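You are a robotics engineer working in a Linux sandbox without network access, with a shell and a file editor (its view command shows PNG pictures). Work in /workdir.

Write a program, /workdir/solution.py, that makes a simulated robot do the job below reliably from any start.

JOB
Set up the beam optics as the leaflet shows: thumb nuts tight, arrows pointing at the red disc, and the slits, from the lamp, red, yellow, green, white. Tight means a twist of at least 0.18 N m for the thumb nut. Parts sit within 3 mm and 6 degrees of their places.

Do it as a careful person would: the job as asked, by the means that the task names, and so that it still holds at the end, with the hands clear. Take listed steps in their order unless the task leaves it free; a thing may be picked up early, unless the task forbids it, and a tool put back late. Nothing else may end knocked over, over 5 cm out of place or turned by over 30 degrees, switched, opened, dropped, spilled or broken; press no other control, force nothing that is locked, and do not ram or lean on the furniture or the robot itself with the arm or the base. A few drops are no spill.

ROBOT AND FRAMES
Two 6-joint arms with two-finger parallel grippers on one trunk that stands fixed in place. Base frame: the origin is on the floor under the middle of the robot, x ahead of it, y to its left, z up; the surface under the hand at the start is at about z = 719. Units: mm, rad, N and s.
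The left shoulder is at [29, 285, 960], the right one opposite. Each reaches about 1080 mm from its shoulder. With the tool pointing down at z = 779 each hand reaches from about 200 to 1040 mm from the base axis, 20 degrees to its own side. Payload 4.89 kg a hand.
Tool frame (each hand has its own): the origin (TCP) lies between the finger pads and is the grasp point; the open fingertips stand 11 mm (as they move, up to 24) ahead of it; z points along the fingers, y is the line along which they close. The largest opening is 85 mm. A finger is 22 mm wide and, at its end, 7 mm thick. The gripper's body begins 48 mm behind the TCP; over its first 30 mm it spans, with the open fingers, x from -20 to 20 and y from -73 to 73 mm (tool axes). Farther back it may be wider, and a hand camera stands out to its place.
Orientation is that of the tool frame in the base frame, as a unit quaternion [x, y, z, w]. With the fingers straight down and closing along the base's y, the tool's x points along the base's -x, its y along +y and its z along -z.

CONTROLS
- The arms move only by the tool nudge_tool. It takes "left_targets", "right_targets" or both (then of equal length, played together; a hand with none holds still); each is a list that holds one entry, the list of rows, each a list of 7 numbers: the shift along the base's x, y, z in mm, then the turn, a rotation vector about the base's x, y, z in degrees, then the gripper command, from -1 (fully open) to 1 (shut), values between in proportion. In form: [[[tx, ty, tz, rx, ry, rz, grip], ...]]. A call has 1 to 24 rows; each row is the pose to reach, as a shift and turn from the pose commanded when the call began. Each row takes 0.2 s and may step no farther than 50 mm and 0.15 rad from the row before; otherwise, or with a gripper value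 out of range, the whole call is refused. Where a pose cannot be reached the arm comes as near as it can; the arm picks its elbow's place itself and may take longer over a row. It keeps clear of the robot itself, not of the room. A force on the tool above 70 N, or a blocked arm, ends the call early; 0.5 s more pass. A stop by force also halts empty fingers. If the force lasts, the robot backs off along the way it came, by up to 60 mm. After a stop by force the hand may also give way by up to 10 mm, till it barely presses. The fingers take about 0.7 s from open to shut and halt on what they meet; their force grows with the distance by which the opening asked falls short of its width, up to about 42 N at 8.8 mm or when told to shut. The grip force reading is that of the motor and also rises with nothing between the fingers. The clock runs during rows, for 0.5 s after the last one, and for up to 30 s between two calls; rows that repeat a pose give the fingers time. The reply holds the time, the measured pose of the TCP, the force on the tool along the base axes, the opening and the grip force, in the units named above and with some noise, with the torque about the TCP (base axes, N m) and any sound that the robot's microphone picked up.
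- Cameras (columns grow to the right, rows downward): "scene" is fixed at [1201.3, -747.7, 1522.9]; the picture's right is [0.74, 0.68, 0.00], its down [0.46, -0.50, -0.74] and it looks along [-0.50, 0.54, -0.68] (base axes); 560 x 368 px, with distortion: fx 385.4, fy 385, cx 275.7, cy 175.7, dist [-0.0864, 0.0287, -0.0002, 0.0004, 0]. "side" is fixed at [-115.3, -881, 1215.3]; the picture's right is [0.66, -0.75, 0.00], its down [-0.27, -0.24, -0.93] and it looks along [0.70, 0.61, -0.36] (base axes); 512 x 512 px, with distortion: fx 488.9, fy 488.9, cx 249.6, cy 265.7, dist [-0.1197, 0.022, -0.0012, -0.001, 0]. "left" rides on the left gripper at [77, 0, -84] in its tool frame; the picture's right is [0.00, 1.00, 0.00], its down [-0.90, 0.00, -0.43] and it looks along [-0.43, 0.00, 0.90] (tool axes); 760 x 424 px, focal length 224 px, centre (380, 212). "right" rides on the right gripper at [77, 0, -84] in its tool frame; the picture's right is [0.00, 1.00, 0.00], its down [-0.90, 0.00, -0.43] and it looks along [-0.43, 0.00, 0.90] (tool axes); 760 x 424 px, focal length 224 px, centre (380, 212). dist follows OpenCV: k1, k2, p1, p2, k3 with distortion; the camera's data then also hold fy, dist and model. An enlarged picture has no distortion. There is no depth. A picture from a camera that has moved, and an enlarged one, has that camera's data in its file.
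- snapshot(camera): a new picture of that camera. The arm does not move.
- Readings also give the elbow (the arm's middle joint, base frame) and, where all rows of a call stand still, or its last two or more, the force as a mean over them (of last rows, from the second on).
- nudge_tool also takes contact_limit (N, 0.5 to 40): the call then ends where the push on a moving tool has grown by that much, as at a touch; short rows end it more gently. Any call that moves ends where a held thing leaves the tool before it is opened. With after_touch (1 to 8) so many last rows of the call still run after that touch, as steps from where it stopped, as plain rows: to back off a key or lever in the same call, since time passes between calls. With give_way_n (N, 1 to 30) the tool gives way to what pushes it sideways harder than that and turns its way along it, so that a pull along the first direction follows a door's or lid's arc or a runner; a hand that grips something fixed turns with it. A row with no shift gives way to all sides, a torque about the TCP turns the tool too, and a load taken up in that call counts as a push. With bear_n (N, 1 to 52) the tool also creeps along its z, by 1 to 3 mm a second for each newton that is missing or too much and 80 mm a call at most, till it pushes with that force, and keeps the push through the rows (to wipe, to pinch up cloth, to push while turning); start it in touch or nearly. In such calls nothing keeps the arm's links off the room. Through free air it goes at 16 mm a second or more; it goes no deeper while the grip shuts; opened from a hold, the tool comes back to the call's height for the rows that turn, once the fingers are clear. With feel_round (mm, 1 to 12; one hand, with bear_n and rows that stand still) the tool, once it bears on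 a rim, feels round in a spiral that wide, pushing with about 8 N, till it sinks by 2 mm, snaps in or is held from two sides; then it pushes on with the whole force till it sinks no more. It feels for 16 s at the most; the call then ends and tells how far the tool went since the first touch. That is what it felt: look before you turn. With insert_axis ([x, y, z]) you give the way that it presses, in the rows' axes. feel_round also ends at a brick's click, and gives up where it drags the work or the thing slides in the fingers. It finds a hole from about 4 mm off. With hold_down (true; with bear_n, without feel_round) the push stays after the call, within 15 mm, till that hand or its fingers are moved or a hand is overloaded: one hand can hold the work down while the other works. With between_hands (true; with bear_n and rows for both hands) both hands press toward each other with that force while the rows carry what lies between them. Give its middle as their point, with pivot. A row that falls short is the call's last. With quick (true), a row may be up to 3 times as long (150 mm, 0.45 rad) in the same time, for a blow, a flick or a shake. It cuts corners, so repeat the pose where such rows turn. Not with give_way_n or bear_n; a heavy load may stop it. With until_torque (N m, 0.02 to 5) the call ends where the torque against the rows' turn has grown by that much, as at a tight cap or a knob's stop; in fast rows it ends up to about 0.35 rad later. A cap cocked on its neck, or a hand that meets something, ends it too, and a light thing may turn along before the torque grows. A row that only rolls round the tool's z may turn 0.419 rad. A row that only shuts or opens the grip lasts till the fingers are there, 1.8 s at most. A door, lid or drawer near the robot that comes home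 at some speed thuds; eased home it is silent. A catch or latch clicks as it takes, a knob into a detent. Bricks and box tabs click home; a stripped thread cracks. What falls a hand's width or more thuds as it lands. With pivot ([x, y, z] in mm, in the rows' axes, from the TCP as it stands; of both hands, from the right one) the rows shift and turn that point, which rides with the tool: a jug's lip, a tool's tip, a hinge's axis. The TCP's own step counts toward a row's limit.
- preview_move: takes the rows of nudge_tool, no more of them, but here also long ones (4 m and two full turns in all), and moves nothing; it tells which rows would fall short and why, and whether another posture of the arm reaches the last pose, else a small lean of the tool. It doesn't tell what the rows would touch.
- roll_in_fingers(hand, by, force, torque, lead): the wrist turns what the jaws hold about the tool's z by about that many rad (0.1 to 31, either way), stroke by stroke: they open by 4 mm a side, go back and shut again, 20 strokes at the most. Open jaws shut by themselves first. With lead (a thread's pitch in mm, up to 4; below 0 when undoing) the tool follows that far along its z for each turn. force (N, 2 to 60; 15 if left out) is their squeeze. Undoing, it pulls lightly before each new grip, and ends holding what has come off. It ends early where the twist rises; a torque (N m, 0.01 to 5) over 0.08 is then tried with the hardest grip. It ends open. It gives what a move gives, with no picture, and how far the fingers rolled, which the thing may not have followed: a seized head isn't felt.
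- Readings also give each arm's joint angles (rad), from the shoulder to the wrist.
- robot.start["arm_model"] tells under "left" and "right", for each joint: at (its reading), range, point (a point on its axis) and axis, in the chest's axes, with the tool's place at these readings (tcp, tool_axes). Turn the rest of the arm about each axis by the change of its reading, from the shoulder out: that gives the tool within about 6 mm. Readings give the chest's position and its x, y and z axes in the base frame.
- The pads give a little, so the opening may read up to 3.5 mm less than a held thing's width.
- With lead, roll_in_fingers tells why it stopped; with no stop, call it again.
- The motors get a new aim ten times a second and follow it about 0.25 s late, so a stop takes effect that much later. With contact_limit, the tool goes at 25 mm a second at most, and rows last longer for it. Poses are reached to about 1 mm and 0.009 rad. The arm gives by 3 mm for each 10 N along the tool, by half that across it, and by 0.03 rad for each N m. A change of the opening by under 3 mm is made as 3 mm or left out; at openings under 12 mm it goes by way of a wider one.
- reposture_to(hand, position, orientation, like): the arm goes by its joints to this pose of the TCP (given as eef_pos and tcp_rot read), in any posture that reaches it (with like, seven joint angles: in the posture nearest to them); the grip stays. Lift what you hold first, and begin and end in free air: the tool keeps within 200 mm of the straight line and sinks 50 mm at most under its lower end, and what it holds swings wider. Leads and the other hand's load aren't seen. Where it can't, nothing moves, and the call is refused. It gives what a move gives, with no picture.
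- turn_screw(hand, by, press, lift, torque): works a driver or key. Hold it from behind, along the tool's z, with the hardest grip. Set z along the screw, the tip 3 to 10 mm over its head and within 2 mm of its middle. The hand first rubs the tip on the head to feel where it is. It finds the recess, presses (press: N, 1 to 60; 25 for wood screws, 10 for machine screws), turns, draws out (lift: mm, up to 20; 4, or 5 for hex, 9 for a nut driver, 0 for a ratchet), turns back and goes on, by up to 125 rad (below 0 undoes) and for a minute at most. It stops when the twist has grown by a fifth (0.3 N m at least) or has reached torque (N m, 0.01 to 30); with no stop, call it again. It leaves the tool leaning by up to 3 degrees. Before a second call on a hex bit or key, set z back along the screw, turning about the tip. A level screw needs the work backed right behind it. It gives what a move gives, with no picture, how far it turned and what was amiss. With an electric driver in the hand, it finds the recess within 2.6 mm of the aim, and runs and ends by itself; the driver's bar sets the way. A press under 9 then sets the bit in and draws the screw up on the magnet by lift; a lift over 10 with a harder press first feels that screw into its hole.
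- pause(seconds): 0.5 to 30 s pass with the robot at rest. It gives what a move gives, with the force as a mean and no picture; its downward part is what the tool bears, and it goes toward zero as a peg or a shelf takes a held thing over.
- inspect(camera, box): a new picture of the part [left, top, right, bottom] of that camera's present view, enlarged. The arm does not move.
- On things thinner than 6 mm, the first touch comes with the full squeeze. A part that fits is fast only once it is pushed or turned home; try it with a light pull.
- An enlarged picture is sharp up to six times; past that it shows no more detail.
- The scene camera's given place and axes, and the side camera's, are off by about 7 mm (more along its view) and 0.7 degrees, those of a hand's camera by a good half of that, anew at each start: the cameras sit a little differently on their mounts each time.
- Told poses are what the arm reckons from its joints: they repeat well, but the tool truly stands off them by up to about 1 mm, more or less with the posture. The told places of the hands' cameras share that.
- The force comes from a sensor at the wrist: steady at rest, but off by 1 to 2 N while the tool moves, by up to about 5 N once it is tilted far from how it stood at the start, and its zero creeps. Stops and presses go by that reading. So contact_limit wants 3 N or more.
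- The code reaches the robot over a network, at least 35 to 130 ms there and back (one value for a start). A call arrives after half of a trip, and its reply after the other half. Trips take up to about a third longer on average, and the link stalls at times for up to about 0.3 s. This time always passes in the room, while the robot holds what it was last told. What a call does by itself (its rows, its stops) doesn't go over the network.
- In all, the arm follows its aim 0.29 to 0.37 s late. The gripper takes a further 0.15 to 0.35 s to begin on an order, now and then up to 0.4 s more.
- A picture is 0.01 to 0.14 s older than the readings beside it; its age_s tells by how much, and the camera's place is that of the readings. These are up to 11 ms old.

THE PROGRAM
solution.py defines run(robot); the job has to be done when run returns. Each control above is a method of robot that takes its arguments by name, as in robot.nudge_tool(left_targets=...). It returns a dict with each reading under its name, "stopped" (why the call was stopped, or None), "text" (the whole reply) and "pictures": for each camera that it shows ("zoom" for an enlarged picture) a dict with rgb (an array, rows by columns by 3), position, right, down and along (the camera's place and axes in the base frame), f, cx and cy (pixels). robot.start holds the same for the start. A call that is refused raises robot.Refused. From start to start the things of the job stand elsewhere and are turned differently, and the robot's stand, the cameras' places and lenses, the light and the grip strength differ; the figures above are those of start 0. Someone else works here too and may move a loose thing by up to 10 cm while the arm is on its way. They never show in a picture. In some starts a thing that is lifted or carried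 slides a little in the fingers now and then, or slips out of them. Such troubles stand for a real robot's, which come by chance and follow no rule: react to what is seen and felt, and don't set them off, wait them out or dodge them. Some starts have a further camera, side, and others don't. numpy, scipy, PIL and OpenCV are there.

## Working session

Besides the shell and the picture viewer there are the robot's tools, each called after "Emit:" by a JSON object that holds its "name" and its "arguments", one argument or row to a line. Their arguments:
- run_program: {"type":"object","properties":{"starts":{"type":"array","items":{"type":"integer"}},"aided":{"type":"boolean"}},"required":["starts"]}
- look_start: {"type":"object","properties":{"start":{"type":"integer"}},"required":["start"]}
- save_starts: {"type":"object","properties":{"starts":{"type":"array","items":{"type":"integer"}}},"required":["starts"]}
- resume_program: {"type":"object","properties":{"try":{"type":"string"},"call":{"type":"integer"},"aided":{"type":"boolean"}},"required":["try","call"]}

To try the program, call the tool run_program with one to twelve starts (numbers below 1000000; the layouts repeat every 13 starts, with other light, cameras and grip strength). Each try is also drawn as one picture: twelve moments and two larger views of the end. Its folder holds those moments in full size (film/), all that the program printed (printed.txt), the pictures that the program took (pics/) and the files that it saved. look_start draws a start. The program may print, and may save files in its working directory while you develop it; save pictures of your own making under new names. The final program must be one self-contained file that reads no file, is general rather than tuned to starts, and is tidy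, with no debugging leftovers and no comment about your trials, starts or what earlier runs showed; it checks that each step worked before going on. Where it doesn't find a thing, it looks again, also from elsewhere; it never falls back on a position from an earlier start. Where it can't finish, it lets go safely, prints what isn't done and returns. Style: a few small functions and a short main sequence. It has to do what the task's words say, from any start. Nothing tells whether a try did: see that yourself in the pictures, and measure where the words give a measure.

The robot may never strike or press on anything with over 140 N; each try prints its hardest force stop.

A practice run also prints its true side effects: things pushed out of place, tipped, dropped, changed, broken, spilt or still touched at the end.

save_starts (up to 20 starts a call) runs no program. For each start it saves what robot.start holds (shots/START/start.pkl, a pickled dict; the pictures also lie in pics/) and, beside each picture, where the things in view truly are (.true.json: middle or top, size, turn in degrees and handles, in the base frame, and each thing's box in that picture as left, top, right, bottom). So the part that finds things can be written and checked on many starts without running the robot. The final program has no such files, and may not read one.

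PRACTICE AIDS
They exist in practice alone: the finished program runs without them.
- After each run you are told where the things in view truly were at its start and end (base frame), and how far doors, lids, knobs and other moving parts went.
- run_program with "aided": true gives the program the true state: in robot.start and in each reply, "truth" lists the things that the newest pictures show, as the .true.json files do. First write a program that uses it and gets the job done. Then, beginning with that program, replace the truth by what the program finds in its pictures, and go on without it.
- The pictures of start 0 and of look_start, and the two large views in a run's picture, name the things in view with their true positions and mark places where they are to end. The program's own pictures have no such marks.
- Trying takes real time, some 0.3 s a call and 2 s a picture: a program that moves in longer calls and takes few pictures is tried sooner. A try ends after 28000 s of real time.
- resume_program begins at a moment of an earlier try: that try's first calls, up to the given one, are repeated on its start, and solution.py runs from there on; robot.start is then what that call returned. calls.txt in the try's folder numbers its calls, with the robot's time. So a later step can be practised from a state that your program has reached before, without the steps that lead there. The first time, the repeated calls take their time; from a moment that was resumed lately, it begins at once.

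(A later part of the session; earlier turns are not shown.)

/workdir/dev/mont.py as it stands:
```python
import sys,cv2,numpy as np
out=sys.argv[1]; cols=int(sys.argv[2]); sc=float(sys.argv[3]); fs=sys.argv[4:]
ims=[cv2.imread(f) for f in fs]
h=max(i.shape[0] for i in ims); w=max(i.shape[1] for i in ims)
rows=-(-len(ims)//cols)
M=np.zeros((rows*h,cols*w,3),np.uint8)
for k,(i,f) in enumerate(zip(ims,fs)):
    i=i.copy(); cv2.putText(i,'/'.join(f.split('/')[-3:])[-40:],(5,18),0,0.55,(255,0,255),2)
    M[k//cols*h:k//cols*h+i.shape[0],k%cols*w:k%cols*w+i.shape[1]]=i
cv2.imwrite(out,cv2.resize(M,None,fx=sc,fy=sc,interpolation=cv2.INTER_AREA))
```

```bash
cd /workdir && cat dev/p3_arm.py dev/p4_bench.py dev/p5_find.py
```

```text
# ---------------------------------------------------------------- arms

class Link:
    """The robot and its newest readings."""

    def __init__(self, robot):
        self.robot, self.state = robot, dict(robot.start)

    def __call__(self, control, **arguments):
        reply = getattr(self.robot, control)(**arguments)
        self.state.update(reply)
        return reply


class Arm:
    def __init__(self, link, name):
        self.link, self.name = link, name
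        model = link.state["arm_model"][name]
        point, across = np.array(model["point"]), np.array(model["axis"][1])
        self.base = point[0] + link.state["chest position"]
        self.offset = (point[6] - point[0]) @ across
        self.upper, self.fore = (norm(np.cross(point[b] - point[a], across)) for a, b in ((1, 3), (3, 4)))
        self.wrist = abs((point[6] - point[5]) @ model["axis"][5])
        self.hand = abs((model["tcp"] - point[5]) @ model["axis"][6])
        self.camera = inv(self.pose()) @ camera_pose(link.state["pictures"][name])
        self.mount, self.white = np.eye(4), white_point(link.state["pictures"][name])
        self.asked = 85.0

    def read(self, reading):
        return self.link.state[f"{self.name}_{reading}"]

    def pose(self):
        return shift(self.read("eef_pos")) @ spin(Rotation.from_quat(self.read("tcp_rot")).as_rotvec(degrees=True))

    def wrist_of(self, T):
        """For tool poses: the wrist's place, the arm's forward direction, and the tool's x at zero roll."""
        z = T[..., :3, 2]
        centre = T[..., :3, 3] - self.hand * z - self.base
        radius = np.maximum(norm(centre[..., :2], axis=-1), 150)
        heading = np.arctan2(centre[..., 1], centre[..., 0]) - np.arcsin(self.offset / radius)
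        forward = np.stack([np.cos(heading), np.sin(heading), 0 * heading], -1)
        back = unit(np.cross(np.cross(Z, forward), z))
        return centre + self.wrist * back, forward, back

    def roll(self, T):
        back = self.wrist_of(T)[2]
        return np.degrees(np.arctan2(-(T[..., :3, 1] * back).sum(-1), (T[..., :3, 0] * back).sum(-1)))

    def slack(self, T):
        """How far tool poses are from the arm being stretched out, and from its being folded up."""
        wrist, forward, _ = self.wrist_of(T)
        return self.upper + self.fore - 6 - norm(np.cross(wrist, np.cross(Z, forward)), axis=-1), \
            (wrist * forward).sum(-1) - 215

    def reaches(self, T):
        across = np.minimum(*((T[..., 1, 3] - k * T[..., 1, 2]) * np.sign(self.base[1]) for k in (0, self.hand)))
        return (np.minimum(*self.slack(T)) > 0) & (abs(self.roll(T)) < 166) & (across > -0.5 * T[..., 0, 3])

    def drawn_in(self, T):
        """A pose, shifted as far as it takes to be well within reach."""
        for _ in range(4):
            stretched, folded = np.minimum(np.subtract(self.slack(T), 15), 0)
            T = shift((stretched - folded) * self.wrist_of(T)[1]) @ T
        return T

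    def limbs(self, T):
        """Points along the middle of the wrist and the forearm."""
        wrist, forward, back = self.wrist_of(T)
        across = np.cross(Z, forward)
        end = wrist - self.offset * across
        span = np.minimum(norm(end, axis=-1, keepdims=True), self.upper + self.fore - 1)
        along = (span ** 2 + self.upper ** 2 - self.fore ** 2) / (2 * span)
        elbow = along * unit(end) + np.sqrt(np.maximum(self.upper ** 2 - along ** 2, 0)) * np.cross(unit(end), across)
        points = [wrist - 50 * back, wrist, (wrist + end) / 2] + [end + k * (elbow - end) for k in (0, 0.15, 0.3, 0.5)]
        return self.base + np.stack(points, -2)

    def route(self, start, goal, corners):
        """Dense poses through some corners; the tool turns between the first and the last of them."""
        stops = np.array([start[:3, 3], *corners, goal[:3, 3]])
        legs = norm(np.diff(stops[1:-1], axis=0), axis=1) + 1
        share = np.concatenate([[0, 0], np.cumsum(legs) / legs.sum(), [1]])
        at, index = np.linspace(0, len(stops) - 1, 120 * (len(stops) - 1) + 1), np.arange(len(stops))
        k = np.interp(at, index, share)[:, None]
        T = np.tile(np.eye(4), (len(at), 1, 1))
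        T[:, :3, 3] = np.column_stack([np.interp(at, index, column) for column in stops.T])
        T[:, :3, 2] = unit((1 - k) * start[:3, 2] + k * goal[:3, 2])
        stretched, folded = (np.minimum(s - min(s[0], s[-1], 0), 0) for s in self.slack(T))
        T[:, :3, 3] += (1.1 * stretched - folded)[:, None] * self.wrist_of(T)[1]
        roll, back = np.radians((1 - k) * self.roll(start) + k * self.roll(goal)), self.wrist_of(T)[2]
        T[:, :3, 0] = np.cos(roll) * back + np.sin(roll) * np.cross(T[:, :3, 2], back)
        T[:, :3, 1] = np.cross(T[:, :3, 2], T[:, :3, 0])
        return T

    def play(self, rows, **options):
        """Moves through poses, one per row. Returns why it was stopped, or None."""
        for done in range(0, len(rows), 24):
            now = self.pose()
            targets = [[*(T[:3, 3] - now[:3, 3]), *turn_between(now, T), 1 - self.asked / 42.5]
                       for T in rows[done:done + 24]]
            reply = self.link("nudge_tool", **{f"{self.name}_targets": [np.round(targets, 3).tolist()]}, **options)
            if reply["stopped"]:
                return reply["stopped"]
        return None

    def follow(self, route, step=42.0):
        """Plays a dense route in rows of even effort."""
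        turns = Rotation.from_matrix(route[1:, :3, :3] @ route[:-1, :3, :3].transpose(0, 2, 1)).magnitude()
        effort = np.cumsum(np.maximum(norm(np.diff(route[:, :3, 3], axis=0), axis=1) / step, turns / 0.1))
        marks = np.linspace(0, effort[-1], int(effort[-1]) + 2)[1:-1]
        return self.play([*route[1 + np.searchsorted(effort, marks)], route[-1]])

    def move(self, goal, step=25.0, turn=7.0, **options):
        """Goes straight to a pose nearby, by so many mm and degrees a row."""
        now = self.pose()
        way, rotvec = goal[:3, 3] - now[:3, 3], turn_between(now, goal)
        count = int(max(norm(way) / step, norm(rotvec) / turn)) + 1
        shares = np.arange(1, count + 1) / count
        return self.play([shift(k * way) @ spin(k * rotvec, now[:3, 3]) @ now for k in shares], **options)

    def grip(self, opening):
        self.asked = float(np.clip(opening, 0, 85))
        self.play([self.pose()] * 3)
        return self.read("opening")

    def picture(self, spot=None, radius=0):
        """A view from the hand's camera, enlarged to the surroundings of a spot if one is given."""
        if spot is None:
            return View.taken(self.link("snapshot", camera=self.name)["pictures"][self.name], self)
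        whole = self.link.robot.start["pictures"][self.name]
        size, local = np.array(whole["rgb"].shape[1::-1]), apply(inv(self.pose() @ self.camera @ self.mount), spot)
        half = size / 2 * np.clip(2 * radius * whole["f"] / local[2] / size[1], 1 / 6, 1)
        middle = np.clip(local[:2] / local[2] * whole["f"] + (whole["cx"], whole["cy"]), half, size - half)
        box = np.round([*(middle - half), *(middle + half)]).astype(int).tolist()
        return View.taken(self.link("inspect", camera=self.name, box=box)["pictures"]["zoom"], self)

    def aimed(self, eye, target, roll=0.0, above=12.0):
        """The tool pose that has the camera at eye, with the target some degrees above the picture's middle."""
        along = unit(target - eye)
        outward = apply(spin(roll * Z), unit((target - self.base) * (1, 1, 0)))
        right = unit(np.cross(outward, along))
        T = shift(eye)
        T[:3, :3] = np.column_stack([right, np.cross(along, right), along])
        return T @ spin(-above * X) @ inv(self.camera)


# ---------------------------------------------------------------- keeping clear

CELL, MAP_CORNER, MAP_SIZE = 2.0, np.array([100.0, -1100.0]), (700, 1100)


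def cells(points):
    index = np.clip(np.rint((points[..., :2] - MAP_CORNER) / CELL).astype(int), 0, np.subtract(MAP_SIZE, 1))
    return index[..., 0], index[..., 1]


@lru_cache(None)
def hand_points(opening):
    """Lattices of points in the fingers, and in the rest of the hand."""
    shares = np.linspace((1, 0), (0, 1), 4)
    points = np.kron(np.kron(shares, shares), shares) @ [solid.corners for solid in hand_shape(opening).solids]
    return np.vstack(points[:4]), np.vstack(points[4:])


class Terrain:
    """A map of heights: the ground, and the tops of some shapes on it."""

    def __init__(self, ground, shape):
        self.heights, self.grown = ground.copy(), {}
        for solid in shape.solids:
            rows, columns = (np.arange(index.min(), index.max() + 1) for index in cells(solid.corners))
            grid = MAP_CORNER + CELL * np.dstack(np.meshgrid(rows, columns, indexing="ij"))
            upward = solid.planes[:, 2] + 1e-7
            z = -(grid @ solid.planes[:, :2].T + solid.planes[:, 3]) / upward
            top, under = z[..., upward > 0].min(-1), z[..., upward < 0].max(-1)
            patch = np.ix_(rows, columns)
            self.heights[patch] = np.maximum(self.heights[patch], top * (top > under))

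    def over(self, points, margin):
        """How high the lowest of some points is above whatever lies within a margin of it."""
        if margin not in self.grown:
            form = cv2.MORPH_ELLIPSE if margin < 10 else cv2.MORPH_RECT
            self.grown[margin] = cv2.dilate(self.heights, cv2.getStructuringElement(form, (margin + 1,) * 2))
        return (points[..., 2] - self.grown[margin][cells(points)]).min(-1)

    def clears(self, arm, poses, opening, margin):
        """Which of some tool poses keep the fingers a margin from everything, and the arm well away."""
        fingers, body = (points @ poses[:, :3, :3].transpose(0, 2, 1) + poses[:, None, :3, 3]
                         for points in hand_points(round(opening)))
        return ((self.over(fingers, margin) > 1) & (self.over(body, margin + 6) > 5)
                & (self.over(arm.limbs(poses), 50) > 45))


class Bench:
    """The arms, and what is known of the table and the things on it."""

    def __init__(self, robot):
        self.link = Link(robot)
        self.arms = [Arm(self.link, name) for name in ("left", "right")]
        self.level, self.scale, self.rail, self.things, self.fitted = TABLE_LEVEL, 1.0, None, [], []
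        self.relief = np.zeros(MAP_SIZE, np.float32)

    def others(self, *left_out):
        return sum((t.at() for t in self.things if t.pose is not None and t not in left_out), Shape())

    def terrain(self, *left_out):
        return Terrain(self.relief + np.float32(self.level), self.others(*left_out))

    def note(self, points):
        """Remembers points on something that stands on the table."""
        points = points[points[:, 2] > self.level + 6]
        np.maximum.at(self.relief, cells(points), points[:, 2] - self.level)

    def park(self, arm):
        rest = shift(420, 1.45 * arm.base[1], TABLE_LEVEL + 340) @ spin(180 * Y)
        if norm((arm.pose() - rest)[:3, 3]) > 20:
            self.travel(arm, rest)

    def go(self, arm, goal, held=None):
        self.park(next(other for other in self.arms if other is not arm))
        self.travel(arm, goal, held)

    def travel(self, arm, goal, held=None):
        """Goes up, across and down, drawing back toward the robot where the leaflet is in the way."""
        start, terrain = arm.pose(), self.terrain(held)
        lowest = max(start[2, 3], goal[2, 3], self.level + (200 if held else 160))
        routes = []
        for rise, back in itertools.product((0, 70), (0, 100, 200, 320)):
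            a, b = (np.array([*T[:2, 3], lowest + rise]) for T in (start, goal))
            front = max(a[0], b[0]) - back
            route = arm.route(start, goal, [a, *(np.minimum(c, (front, np.inf, np.inf)) for c in (a, b)), b])
            tight = sum((~terrain.clears(arm, route[::6], max(arm.asked, arm.read("opening")), margin)).sum() * weight
                        for margin, weight in ((2, 100), (20, 2)))
            if held:
                load = route[::6] @ inv(start) @ shift(held.middle())
                tight += 20 * (terrain.over(load[:, None, :3, 3], 2 * int(held.radius / 2)) < 30).sum()
            routes.append((tight + (rise + back) / 50, route))
        stopped = arm.follow(min(routes, key=first)[1])
        if stopped or norm((arm.pose() - goal)[:3, 3]) > 6:
            raise Trouble(f"the {arm.name} hand did not get there ({stopped})")

    def viewpoints(self, arm, spot, distance, count):
        """A cost, and tool poses that show a spot from as straight above as can be and from some sides."""
        options, terrain = [], self.terrain()
        for tilt, azimuth in [(0, 0), *itertools.product((15, 28, 40, 52), range(0, 360, 30))]:
            sight = apply(spin(azimuth * Z) @ spin(tilt * Y), Z)
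            if terrain.over(spot + np.outer(np.arange(130, distance, 10), sight), 20) > 0:
                options += [(abs(roll) / 8 + more / 10 + 2 * max(tilt - 35, 0), sight,
                             arm.aimed(spot + (distance + more) * sight, spot, roll))
                            for roll in (0, 70, -70) for more in (0, 110)]
        poses = np.reshape([T for _, _, T in options], (-1, 4, 4))
        free = arm.reaches(poses) & terrain.clears(arm, poses, 85, 20) & (poses[:, 2, 3] > self.level + 115)
        options, chosen = list(itertools.compress(options, free)), []
        for _ in range(count * bool(options)):
            chosen.append(min(((cost - spread(sight, [s for _, s, _ in chosen]), sight, T)
                               for cost, sight, T in options), key=first))
        return sum(map(first, chosen)) if chosen else np.inf, [T for _, _, T in chosen]

    def look(self, spot, radius, count=1, distance=260):
        """Views of a spot's surroundings, by the arm that gets the best ones."""
        plans = []
        for arm in self.arms:
            cost, poses = self.viewpoints(arm, spot, distance, count)
            plans.append((cost + norm(spot - arm.base) / 25 + norm(spot - arm.pose()[:3, 3]) / 50, arm, poses))
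        _, arm, poses = min(plans, key=first)
        views = []
        for T in poses[::-1]:
            self.go(arm, T)
            views.insert(0, arm.picture(spot, radius))
        return views


def spread(sight, others):
    """What a line of sight adds to those before it; the first had best be upright."""
    if len(others) < 2:
        return min(angle(sight, others[0]), 45) if others else -2 * angle(sight, Z)
    off_plane = abs(90 - angle(sight, np.cross(*others[:2])))
    return min(angle(sight, other) for other in others) + 0.3 * off_plane + 0.3 * angle(sight, others[-1])


# ---------------------------------------------------------------- finding the rail and the leaflet

def twist(x):
    return shift(x[:3]) @ spin(x[3:])


def find_rail(bench):
    """Places the rail roughly, from a wide picture by each hand."""
    for lean, sideways in ((15, 0.55), (25, 0.8), (5, 0.4)):
        views, found, plane = [], [], shift(800, 0, bench.level + RAIL_HEIGHT)
        for arm in bench.arms:
            bench.travel(arm, shift(600, sideways * arm.base[1], bench.level + 360) @ spin((180 - lean) * Y))
            views.append(arm.picture())
        for scale in (0.9, 0.95, 1.0, 1.05, 1.1):
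            rail = Thing("rail", rail_shape().moved(scale=scale), "dark", 2)
            score, rail.pose = Search(rail, views, plane, 330, 5).ranked(
                plane @ spin(yaw * Z) for yaw in range(-130, -49, 2))[0]
            found.append((score, scale, rail))
        score, bench.scale, rail = max(found, key=first)
        if score > 0.7:
            return rail
    raise Trouble("the rail was not found")


def sight_rail(bench, rail, arm):
    """From several sides: the camera's told pose, points on the rail, and the planes they were seen in."""
    side = -np.sign(arm.base[1])
    for x, eye, roll in ((150, (0, -200, 230), 0), (150, (140, -110, 260), 70), (150, (0, -60, 300), 0),
                         (150, (-140, -110, 260), -70), (60, (0, -150, 330), 0)):
        spot = apply(rail.pose, side * x * X)
        bench.go(arm, arm.drawn_in(arm.aimed(apply(rail.pose, side * x * X + eye), spot, roll)))
        view = arm.picture(spot, 130)
        guesses = (rail.pose @ shift(0, 0, z) @ spin(yaw * Z) for z in range(-24, 25, 12) for yaw in (-1.5, 0, 1.5))
        T = Search(rail, [view], rail.pose, 25, 2).ranked(guesses)[0][1]
        T = fit(rail.shape, T, [view], (4, 3, 2, 1.5, 1, 0.7))
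        points, normals = view.matches(rail.at(T), 0.7, Shape())
        normals *= abs(((points - view.eye) * normals).sum(1, keepdims=True)) < 0.5
        yield view.pose, apply(inv(T), points) / bench.scale, normals @ view.pose[:3, :3]


def calibrate(bench, rail):
    """Solves for both cameras' mounts, the rail's pose and the size of the kit."""
    sights = [list(sight_rail(bench, rail, arm)) for arm in bench.arms]

    def unpack(x):
        return (twist(x[:6]), twist(x[6:12])), rail.pose @ shift(x[12:15]) @ spin(x[15] * Z), x[16]

    def misfit(x):
        mounts, T, scale = unpack(x)
        gaps = [(apply(inv(told @ mount) @ T, scale * points) * normals).sum(1)
                for mount, seen in zip(mounts, sights) for told, points, normals in seen]
        return np.concatenate(gaps + [x[:12] * np.tile((0.3, 0.3, 0.15, 3, 3, 3), 2)])
    solved = least_squares(misfit, [0] * 16 + [bench.scale], loss="soft_l1", f_scale=0.5).x
    (bench.arms[0].mount, bench.arms[1].mount), rail.pose, bench.scale = unpack(solved)
    bench.level = rail.pose[2, 3] - RAIL_HEIGHT * bench.scale
    return Thing("rail", rail_shape().moved(scale=bench.scale), "dark", 2, rail.pose)


def find_leaflet(bench):
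    """One view shows where the leaflet is but for its size; that follows from its standing on the table."""
    leaflet, found = Thing("leaflet", leaflet_shape(), "white"), []
    guess = bench.rail.pose @ shift(0, 70, -RAIL_HEIGHT)
    face = guess @ spin(LEAFLET_SLOPE * X) @ shift(0, 150, 0)
    arm = min(bench.arms, key=lambda a: norm(a.base - face[:3, 3]))
    for x in (0, -90, 90):
        bench.go(arm, arm.drawn_in(arm.aimed(apply(guess, (x, -260, 380)), face[:3, 3], above=24)))
        view = arm.picture()
        guesses = (guess @ shift(0, y, 0) @ spin(yaw * Z) for y in range(-80, 101, 10) for yaw in range(-12, 13, 3))
        found.append((*Search(leaflet, [view], face, 180, 3).ranked(guesses)[0], view))
        if found[-1][0] > 0.9:
            break
    _, T, view = max(found, key=first)
    T = fit(leaflet.shape, T, [view], (5, 3, 3, 2), stiffness=LEVEL)
    size = (view.eye[2] - bench.level - 4) / (view.eye[2] - T[2, 3])
    return Thing("leaflet", leaflet.shape.moved(scale=size), "white", 1, placed(T, view.eye + size * (T[:3, 3] - view.eye)))


# ---------------------------------------------------------------- finding the parts

def sweep(bench, things, middle, rows, columns):
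    """Looks for some things in tiles of the table round a middle."""
    tiles = []
    for j in range(columns):
        for i in range(rows)[::1 - 2 * (j % 2)]:
            spot = np.append(middle[:2] + TILE * np.array([i - (rows - 1) / 2, j - (columns - 1) / 2]), bench.level)
            tiles += [(spot, view) for view in bench.look(spot, 0.92 * TILE, distance=400)]
    for thing in things:
        thing.pose = None
    for thing in sorted(things, key=lambda t: (t.colour == "white", -t.radius)):
        match = seek(thing, tiles, bench.others())
        thing.pose = match.pose if match.likeness > 0.5 else None


def survey(bench):
    sweep(bench, [t for t in bench.things[2:] if t not in bench.fitted], bench.rail.pose[:3, 3] - (85, 30, 0), 4, 7)


def examine(bench, part):
    """Looks closely at where a part should be. Tells whether it is there, and notes what stands round it."""
    for _ in range(2):
        middle = part.middle()
        spot, known = np.append(middle[:2], bench.level), bench.others(part)
        views = bench.look(spot + 10 * Z, part.radius + 45, 3)
        match = recognise(part, spot, 40, views, known)
        print(f"  examine {part.name} {match.likeness:.2f}")  # DEBUG
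        if match.likeness < 0.4:
            return False
        part.pose = match.pose
        if norm(part.middle() - middle) < 18:
            break
    bench.relief[:] = 0
    bench.note(ridges(views, spot, part.radius + 50, bench.others()))
    return match.likeness > 0.58


def locate(bench, part):
    """Finds a part where it was last, or else round there, or else anywhere on the table."""
    if part.pose is not None:
        if examine(bench, part):
            return
        sweep(bench, [part], part.middle(), 2, 2)
        if part.pose is not None and examine(bench, part):
            return
    survey(bench)
    if part.pose is None or not examine(bench, part):
        raise Trouble("it was not found")
```

```bash
cd /workdir && cat dev/p6_plan.py dev/p7_skills.py dev/debug.py dev/main_x1.py dev/build.sh; ls dev data
```

```text
# ---------------------------------------------------------------- parts and grasps

@dataclass(eq=False)
class Part(Thing):
    """A thing that has a seat on a host, into which it goes down by some depth."""
    host: Thing = None
    seat: np.ndarray = None
    depth: float = 0.0
    threaded: bool = False

    @cached_property
    def grasps(self):
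        """Tool poses in the part's frame, the widths that they grip, and how poorly they hold."""
        corners, solids = self.shape.corners(), self.shape.solids
        balance = np.average([s.corners.mean(0) for s in solids], 0, [ConvexHull(s.corners).volume for s in solids])
        frames = [spin(yaw * Z) for yaw in range(0, 360, 15 if self.turns == ROUND else 90)]
        frames += [] if self.turns == ROUND else [spin(90 * X), spin(-90 * X)]
        offsets = [0] if self.turns == ROUND else [0, 4, -4, 8, -8, 13, -13, 20, -20, 30, -30]
        tips = np.array(list(itertools.product(offsets, [0], np.arange(6, 38, 1.5))))
        pad, found = np.array(list(itertools.product(range(-10, 11, 2), [0], range(-35, 0, 2)))), []
        for frame, pitch in itertools.product(frames, range(0, 360, 15)):
            T = shift(balance) @ frame @ spin(pitch * Y)
            seen = Shape(solids).moved(inv(T))
            low, high = seen.corners().min(0), seen.corners().max(0)
            width, ends = high[1] - low[1], tips + (0, (low[1] + high[1]) / 2, low[2])
            if width > 74:
                continue
            touching = [seen.distance(ends[:, None] + pad + side * (width / 2 - 1) * Y) < 0 for side in (-1, 1)]
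            areas = 4 * np.min(np.sum(touching, axis=2), axis=0)
            found += [(T @ shift(end - fingertip(width) * Z), width, 3000 / area + abs(end[0]) / 3)
                      for end, area in zip(ends, areas) if area >= 36]
        return [np.array(column) for column in zip(*found)]

    def goal(self, turn=0):
        return self.host.pose @ self.seat @ spin(turn * Z)


def kit(rail, scale):
    """The parts in the leaflet's order."""
    def part(name, shape, colour, turns, host, x, z, depth, yaw=0, threaded=False):
        seat = shift(x * scale, 0, z * scale) @ spin(yaw * Z)
        return Part(name, shape.moved(scale=scale), colour, turns, None, host, seat, depth * scale, threaded)
    blue = part("blue housing", housing_shape(), "blue", 1, rail, -STUD_X - HOLE_X, 0, STUD_TOP)
    orange = part("orange housing", housing_shape(), "orange", 1, rail, STUD_X + HOLE_X, 0, STUD_TOP, 180)
    nuts = [part(f"thumb nut of the {housing.name}", nut_shape(), "yellow", ROUND, rail, x, TAB, STUD_TOP - TAB, 0, True)
            for housing, x in ((blue, -STUD_X), (orange, STUD_X))]
    collimators = [part(f"collimator of the {housing.name}", collimator_shape(), "yellow", 2, housing, POCKET_X, 20, 28)
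                   for housing in (blue, orange)]
    cards = [part(f"{colour} slit card", card_shape(slit), colour, 2, housing, SLOT_X[slot], 20, 28)
             for colour, slit, housing, slot in (("red", 1.9, blue, 0), ("yellow", 0.9, blue, 1),
                                                 ("white", 3.8, orange, 0), ("green", 0.4, orange, 1))]
    lamp = part("lamp", lamp_shape(), "yellow", 1, rail, -SOCKET_X, 2, 11)
    sensor = part("sensor", lamp_shape(), "teal", 1, rail, SOCKET_X, 2, 11, 180)
    table = part("sample table", table_shape(), "white", ROUND, rail, 0, 1, 11)
    disc = part("red disc", disc_shape(), "red", ROUND, rail, 0, 22, 4)
    return [blue, orange, *nuts, *collimators, *cards, lamp, sensor, table, disc]


Move = namedtuple("Move", "cost arm grasp width goal")
GAP = 5


def grasp_costs(arm, part, T, terrain, wanted=True):
    """What speaks against each grasp of a part in a pose. Without a terrain only the part's ground counts."""
    grasps, widths, weakness = part.grasps
    tools, costs = T @ grasps, np.full(len(grasps), np.inf)
    lean, ground = np.degrees(np.arccos(np.clip(-tools[:, 2, 2], -1, 1))), part.at(T).corners()[:, 2].min()
    for width in np.unique(widths.round()):
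        some = np.flatnonzero((widths.round() == width) & (lean < 62) & wanted)
        lowest = (tools[some, 2, :3] @ hand_shape(width).corners().T).min(1) + tools[some, 2, 3]
        some = some[(lowest > ground + 1.2) & arm.reaches(tools[some]) & arm.reaches(shift(0, 0, 50) @ tools[some])]
        costs[some] = (weakness[some] + (lean[some] / 10) ** 2 + lean[some] / 5 + abs(arm.roll(tools[some])) / 30
                       + 150 / (np.minimum(*arm.slack(tools[some])) + 10))
        for margin, cost in ((0, np.inf), (2, 60), (4, 15), (8, 5)) if terrain else ():
            costs[some[~terrain.clears(arm, tools[some], width + 2 * GAP, margin)]] += cost
            some = some[np.isfinite(costs[some])]
    return costs


def best_move(bench, part, start, goals, terrain, upright=0.0):
    """The best way to take a part to one of some poses in a single grasp."""
    (grasps, widths, _), moves = part.grasps, []
    askew = upright * np.degrees(np.arccos(np.clip(-grasps[:, 2, 2], -1, 1)))
    for arm in bench.arms:
        taking = grasp_costs(arm, part, start, terrain) + askew
        for goal in goals:
            costs = taking + grasp_costs(arm, part, goal, terrain, np.isfinite(taking))
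            moves.append(Move(costs.min(), arm, grasps[costs.argmin()], widths[costs.argmin()], goal))
    return min(moves, key=first)


def seating_move(bench, part, start, terrain):
    goals = [part.goal(turn) for turn in range(0, 360, max(30, 360 // part.turns))]
    return best_move(bench, part, start, goals, terrain, 4.0 * part.threaded)


# ---------------------------------------------------------------- handling

ON_TABLE, IN_HAND = np.diag([0.05, 0.05, 30, 30, 30, 0.05]), np.diag([0.3, 0.3, 0.3, 3, 0.1, 3])


def take(bench, part, move):
    """Grips a part and lifts it, after a last look from just above."""
    arm, above = move.arm, shift(0, 0, np.ptp(part.at().corners()[:, 2]) / 2 + 30)
    arm.asked = move.width + 2 * GAP
    bench.go(arm, above @ part.pose @ move.grasp)
    view, known = arm.picture(part.middle(), part.radius + 10), bench.others(part)
    seen = judged(part, fit(part.shape, part.pose, [view], cover=known, stiffness=ON_TABLE), [view], known)
    print(f"  take {arm.name} cost {move.cost:.0f} lean {angle((part.pose @ move.grasp)[:3, 2], -Z):.0f}/{angle((move.goal @ move.grasp)[:3, 2], -Z):.0f} like {seen.likeness:.2f}", (part.middle(seen.pose) - part.middle()).round(1))  # DEBUG
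    if seen.likeness < 0.4:
        raise Trouble("it was no longer there")
    part.pose = seen.pose
    grasp = part.pose @ move.grasp
    arm.move(above @ grasp)
    if arm.move(grasp, 3, contact_limit=4):
        short = arm.pose()[2, 3] - grasp[2, 3]
        print("  touched", short, arm.read("contact_force"))  # DEBUG
        if short > 2.5:
            raise Trouble("the fingers met something")
        arm.move(shift(0, 0, short + 3) @ grasp)
    opening = arm.grip(move.width - 10)
    print(f"  grip {opening - move.width:.1f}", arm.read("contact_force"))  # DEBUG
    if abs(opening + 1.5 - move.width) > 4:
        raise Trouble("the fingers did not close on it")
    hold = inv(arm.pose()) @ part.pose
    arm.move(shift(0, 0, 25) @ arm.pose(), 7)
    part.pose = arm.pose() @ hold
    return hold


def align(bench, part, arm, hold, seat):
    """Holds a part just over its seat, going by pictures that show them both. Returns how it is held."""
    above = shift(0, 0, part.depth + 7)
    bench.go(arm, shift(0, 0, 15) @ above @ part.host.pose @ seat @ inv(hold), part)
    for _ in range(3):
        part.pose, host = arm.pose() @ hold, part.host
        view = arm.picture(part.middle() - 15 * Z, part.radius + 25)
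        seen = judged(part, fit(part.shape, part.pose, [view], (4, 3, 2, 1.5, 1, 0.7), stiffness=0.3 * np.eye(6)), [view], Shape())
        before = host.pose @ seat  # DEBUG
        host.pose = fit(host.shape, host.pose, [view], cover=bench.others(host, host.host if host is not bench.rail else None), stiffness=np.diag([0.05, 0.05, 3, 1e5, 1e5, 0.05]))
        print(f"  align like {seen.likeness:.2f}", (seen.pose - part.pose)[:3, 3].round(1), turn_between(part.pose, seen.pose).round(1), "host", (host.pose @ seat - before)[:3, 3].round(1), support(host.at(), [view], bench.others(host)))  # DEBUG
        dump(view, [part.at(seen.pose), host.at()], part.name)  # DEBUG
        hold = inv(arm.pose()) @ seen.pose
        start, over = arm.pose(), above @ host.pose @ seat @ inv(hold)
        arm.move(over, 6)
        if norm((over - start)[:3, 3]) < 1.5:
            break
    return hold

import pickle,time
cv2.setNumThreads(1); np.set_printoptions(precision=2,suppress=True,linewidth=200)
DUMPS=[0]
def dump(v,shapes,name):
    im=np.uint8(np.clip(v.image[:,:,::-1],0,255)).copy()
    for sh,col in zip(shapes,[(255,0,255),(0,255,0),(0,255,255)]*9):
        for p in v.trace(sh,Shape())[1]: cv2.circle(im,tuple((p*16).astype(int)),14,col,-1,cv2.LINE_AA,4)
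    DUMPS[0]+=1; cv2.imwrite(f'd{DUMPS[0]:03d}_{name.replace(" ","_")[:14]}.jpg',im)
def seed_from_truth(bench,parts,truth):
    names={'blue housing':'blue slit housing','orange housing':'orange slit housing','lamp':'setting lamp','sensor':'light sensor','red disc':'test disc'}
    left=sorted(truth,key=lambda t:-t['centre'][1])
    for p in parts:
        n='thumb nut' if 'nut' in p.name else 'collimator block' if 'coll' in p.name else names.get(p.name,p.name)
        t=[t for t in left if t['name']==n][0]; left.remove(t)
        p.pose=shift(t['centre'])@spin(t['yaw']*Z)@spin((90 if t['tilt']>45 else 0)*Y)@shift(-p.bounds.mean(0))

def rel(part,arm,hold): return apply(inv(part.goal()),(arm.pose()@hold)[:3,3])
def run(robot):
    bench=Bench(robot)
    bench.rail=calibrate(bench,find_rail(bench)); bench.things=[bench.rail,find_leaflet(bench)]
    parts=kit(bench.rail,bench.scale); bench.things+=parts
    seed_from_truth(bench,parts,robot.start['truth'])
    for part in parts:
        print(part.name,bench.link.state['clock']); t0=time.process_time()
        try:
            examine(bench,part)
            move=seating_move(bench,part,part.pose,bench.terrain(part)); arm=move.arm
            if not np.isfinite(move.cost): print('  no plan'); continue
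            hold=take(bench,part,move); seat=inv(part.host.pose)@move.goal
            hold=align(bench,part,arm,hold,seat)
            st=arm.move(shift(0,0,-5)@part.host.pose@seat@inv(hold),2,contact_limit=6)
            print('  down',st,rel(part,arm,hold),arm.read('contact_force'),arm.read('moment'),round(time.process_time()-t0))
            if part.threaded:
                for k in range(3):
                    r=bench.link('roll_in_fingers',hand=arm.name,by=31,torque=0.3,lead=2)
                    print('  roll',r['stopped'],rel(part,arm,hold),{k:v for k,v in r.items() if k not in robot.start and k!='truth'},r['text'][:300] if k==0 else '',r['clock'])
                    if r['stopped']: break
            arm.grip(move.width+2*GAP); arm.move(shift(0,0,40)@arm.pose(),10)
            part.pose=part.goal()
        except Trouble as e: print('  TROUBLE',e)
#!/bin/bash
# build.sh [extra files]: concatenates the parts into solution.py
cd /workdir; cat dev/p[0-9]_*.py "$@" > solution.py; python -m py_compile solution.py && wc -l solution.py
data:
cal1.pkl
cal10.pkl
cal11.pkl
cal12.pkl
cal13.pkl
cal2.pkl
cal3.pkl
cal4.pkl
cal5.pkl
cal6.pkl
cal7.pkl
cal8.pkl
cal9.pkl
close12.pkl
close13.pkl
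close14.pkl
close15.pkl
close16.pkl
close18.pkl
close20.pkl
close21.pkl
close22.pkl
close23.pkl
close24.pkl
parts0
rail0
survey1.pkl
survey10.pkl
survey11.pkl
survey12.pkl
survey13.pkl
survey2.pkl
survey3.pkl
survey4.pkl
survey5.pkl
survey6.pkl
survey7.pkl
survey8.pkl
survey9.pkl
tiles14.pkl
tiles15.pkl
tiles16.pkl
tiles18.pkl
tiles20.pkl
tiles21.pkl
tiles22.pkl
tiles23.pkl
tiles24.pkl
truth1.pkl
truth10.pkl
truth11.pkl
truth12.pkl
truth13.pkl
truth2.pkl
truth3.pkl
truth4.pkl
truth5.pkl
truth6.pkl
truth7.pkl
truth8.pkl
truth9.pkl

dev:
base.py
build.sh
debug.py
main_close.py
main_survey.py
main_x1.py
meas.py
meas2.py
mont.py
off.py
p1_geom.py
p2_vision.py
p3_arm.py
p4_bench.py
p5_find.py
p6_plan.py
p7_skills.py
par.sh
t_cal.py
t_close.py
t_rec.py
t_rel.py
t_sur.py
```

View /workdir/runs/010_start0/film.png

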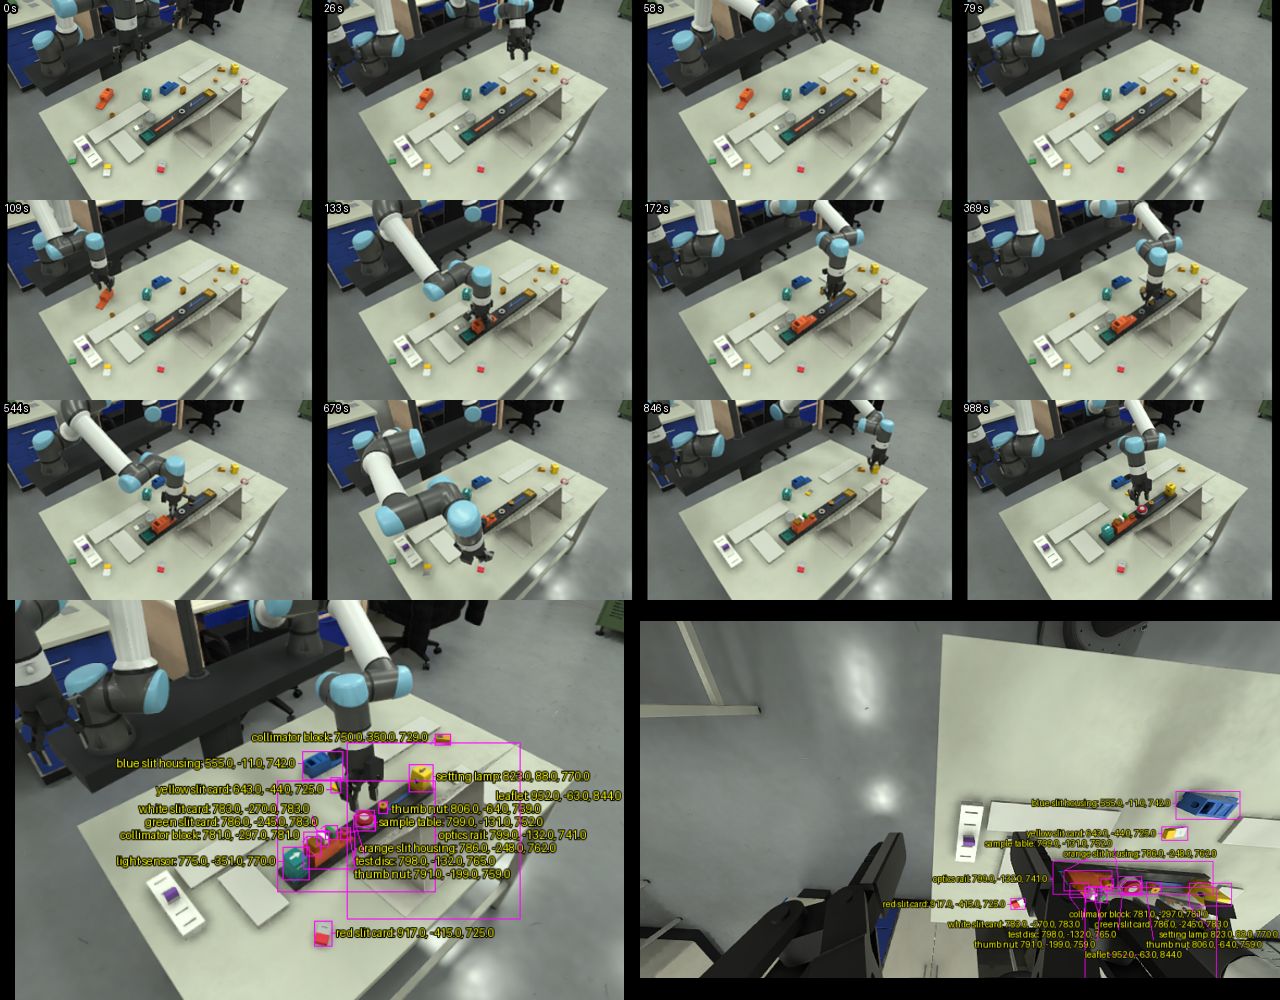

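```bash
cd /workdir && python dev/mont.py /tmp/m.png 3 0.7 runs/010_start0/d00[2468]_*.jpg runs/010_start0/d01[2468]_*.jpg runs/010_start0/d02[02]_*.jpg runs/010_start0/d015*.jpg runs/010_start0/d017*.jpg; sed -n 1,12p runs/010_start0/calls.txt | cut -c1-300; grep -n roll runs/010_start0/calls.txt | cut -c1-400; cat dev/off.py | head -60
```

```text
1 1.7 s nudge_tool
2 1.8 s snapshot
3 3.5 s nudge_tool
4 3.6 s snapshot
5 10.8 s nudge_tool
6 13.8 s nudge_tool
7 14.0 s inspect
8 17.9 s nudge_tool
9 18.1 s inspect
10 21.7 s nudge_tool
11 21.9 s inspect
12 25.9 s nudge_tool
79:79 245.3 s roll_in_fingers
80:80 311.4 s roll_in_fingers
81:81 368.7 s roll_in_fingers
104:104 479.4 s roll_in_fingers
105:105 544.1 s roll_in_fingers
106:106 601.7 s roll_in_fingers
"""offline helpers"""
import pickle,sys,time,glob,json,os
for _f in ('p1_geom','p2_vision'): exec(compile(open(f'/workdir/dev/{_f}.py').read(),_f,'exec'))
np.set_printoptions(precision=2,suppress=True,linewidth=200); cv2.setNumThreads(1)
class FakeArm:
    def __init__(s,name): s.name=name; s.mount=np.eye(4); s.white=np.ones(3); s.opening=85
    def pose(s): return s.T
    def read(s,k): return s.opening
def load(k):
    rec,truth=pickle.load(open(f'/workdir/data/survey{k}.pkl','rb'))
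    arms={n:FakeArm(n) for n in('left','right')}; V={}
    for tag,h,pic,T in rec:
        a=arms[h]; a.T=T
        if tag=='over': a.white=white_point(pic)
        V.setdefault(tag,[]).append(View.taken(pic,a))
    return V,arms,truth
def draw(v,shapes,z=1,crop=None):
    im=np.uint8(np.clip(v.image[:,:,::-1],0,255)); im=cv2.resize(im,None,fx=z,fy=z,interpolation=cv2.INTER_CUBIC)
    for sh in shapes:
        e=sh.edges_seen(v.eye)
        for p in v.pixels(e[:,:3]):
            if abs(p).max()<5000: cv2.circle(im,tuple((((p+.5)*z-.5)*16).astype(int)),12,(255,0,255),-1,cv2.LINE_AA,4)
    return im
def mont(ims,cols,out='/tmp/m.png',sc=1):
    h=max(i.shape[0] for i in ims); w=max(i.shape[1] for i in ims); M=np.zeros((-(-len(ims)//cols)*h,cols*w,3),np.uint8)
    for k,i in enumerate(ims): M[k//cols*h:][:i.shape[0],k%cols*w:k%cols*w+i.shape[1]]=i if i.ndim==3 else i[...,None]
    cv2.imwrite(out,cv2.resize(M,None,fx=sc,fy=sc,interpolation=cv2.INTER_AREA))
def loadc(k):
    V,arms,truth=load(k); T,s,m=pickle.load(open(f'/workdir/data/cal{k}.pkl','rb'))
    for tag,vs in V.items():
        for i,v in enumerate(vs): v.pose=v.pose@m[int(i>=len(vs)/2)]
    return V,T,s,truth
def kit(s):
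    L=[('blue slit housing',housing_shape(),'blue',1),('orange slit housing',housing_shape(),'orange',1),('thumb nut',nut_shape(),'yellow',ROUND),('collimator block',collimator_shape(),'yellow',2),
    ('red slit card',card_shape(2),'red',2),('yellow slit card',card_shape(1),'yellow',2),('green slit card',card_shape(.4),'green',2),('white slit card',card_shape(3.8),'white',2),
    ('setting lamp',lamp_shape(),'yellow',1),('light sensor',lamp_shape(),'teal',1),('sample table',table_shape(),'white',ROUND),('test disc',disc_shape(),'red',ROUND),('purple slit card',card_shape(1),'purple',2)]
    return {n:Thing(n,sh.moved(scale=s),c,t) for n,sh,c,t in L}
def best_views(views,spot,r,n=3):
    ring=spot+polygon(r,15,sides=8)
    ok=[v for v in views if v.frames(ring).mean()>.6]
    return sorted(ok,key=lambda v:angle(v.eye-spot,Z)-100*v.frames(ring).mean())[:n]
def patch(v,shapes,c,r,txt='',px=75):
    f=v.flattened(shift(c),r,r/px); im=draw(f,shapes); cv2.putText(im,txt,(2,12),0,.4,(0,0,0),1); return im
def unraw(raw):
    pic,T,m,w,o=raw; a=FakeArm(''); a.T,a.mount,a.white,a.opening=T,m,w,o
    v=View.taken(dict(pic,rgb=cv2.imdecode(pic['rgb'],1)),a); v.tool=T; return v
def loadclose(k):
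    out,truth,T,s=pickle.load(open(f'/workdir/data/close{k}.pkl','rb'))
    return ((t,[unraw(r) for r in raws]) for t,raws in out),T,s,truth
```

View /tmp/m.png

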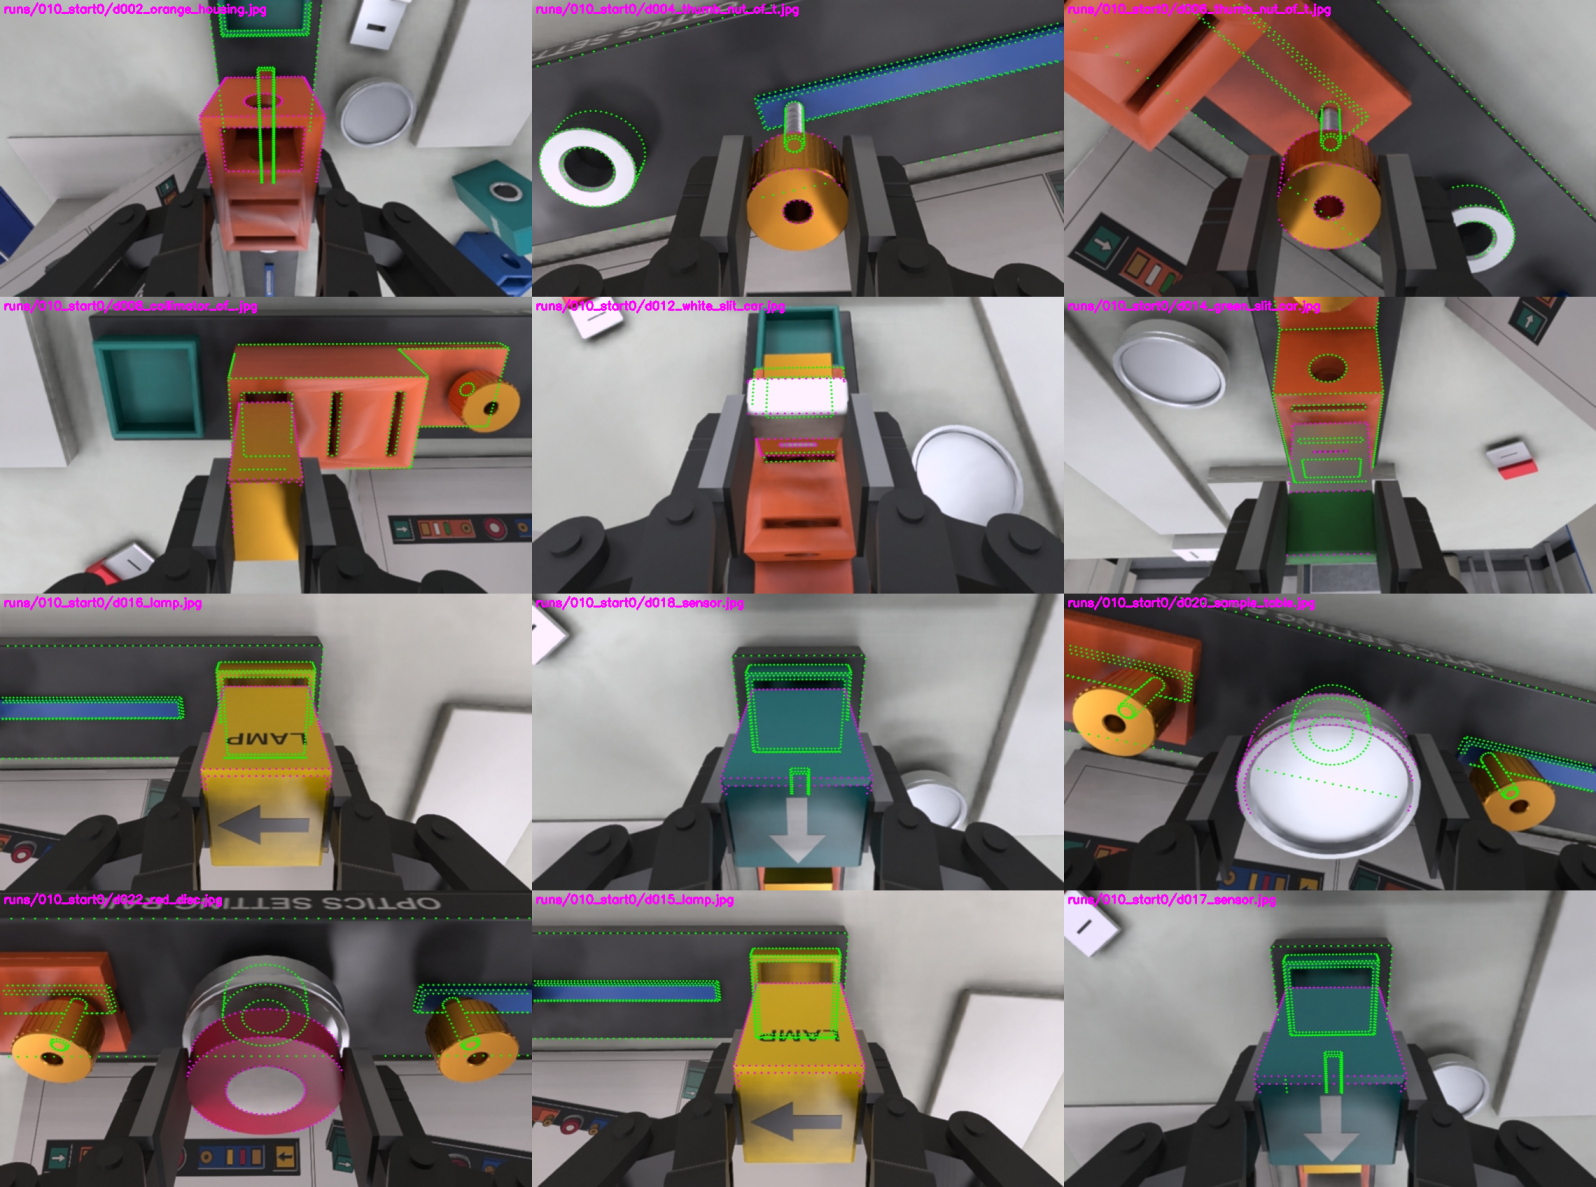

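```bash
cd /workdir && cat > solution.py <<'E'
import numpy as np
def run(robot):
    print([k for k in robot.start if not k.startswith(('left','right'))], list(robot.start['pictures']))
    g=lambda o:1-o/42.5
    def go(angles,o,**k):
        r=robot.nudge_tool(left_targets=[[[0,0,0,0,0,float(a),g(o)] for a in angles]],**k)
        return r
    def show(t,r): print(t,round(np.degrees(r['left_joint angles'][-1]),1),r['left_moment'],r['left_contact_force'],r['left_opening'],r['left_grip_force'],(r['stopped'] or '')[:150],r.get('sound'))
    show('start',robot.start)
    for s in range(8):
        show('grip',go([0]*3,20.5))
        r=go(-np.arange(1,25)*4,20.5,until_torque=0.1); show('turn',r)
        if r['stopped']: break
        go([0]*3,34); go(np.arange(1,6)*19.2,34)
    print(r['text'][-400:])
    show('rest',go([0]*3,20.5))
    show('hard',go([0]*3,10))
    for i in range(22):
        r=go([-1,-2,-2,-2],10); show('step',r)
        if abs(r['left_moment'][2])>0.9: break
    show('open',go([0]*3,34))
E
```

```text
(no output)
```

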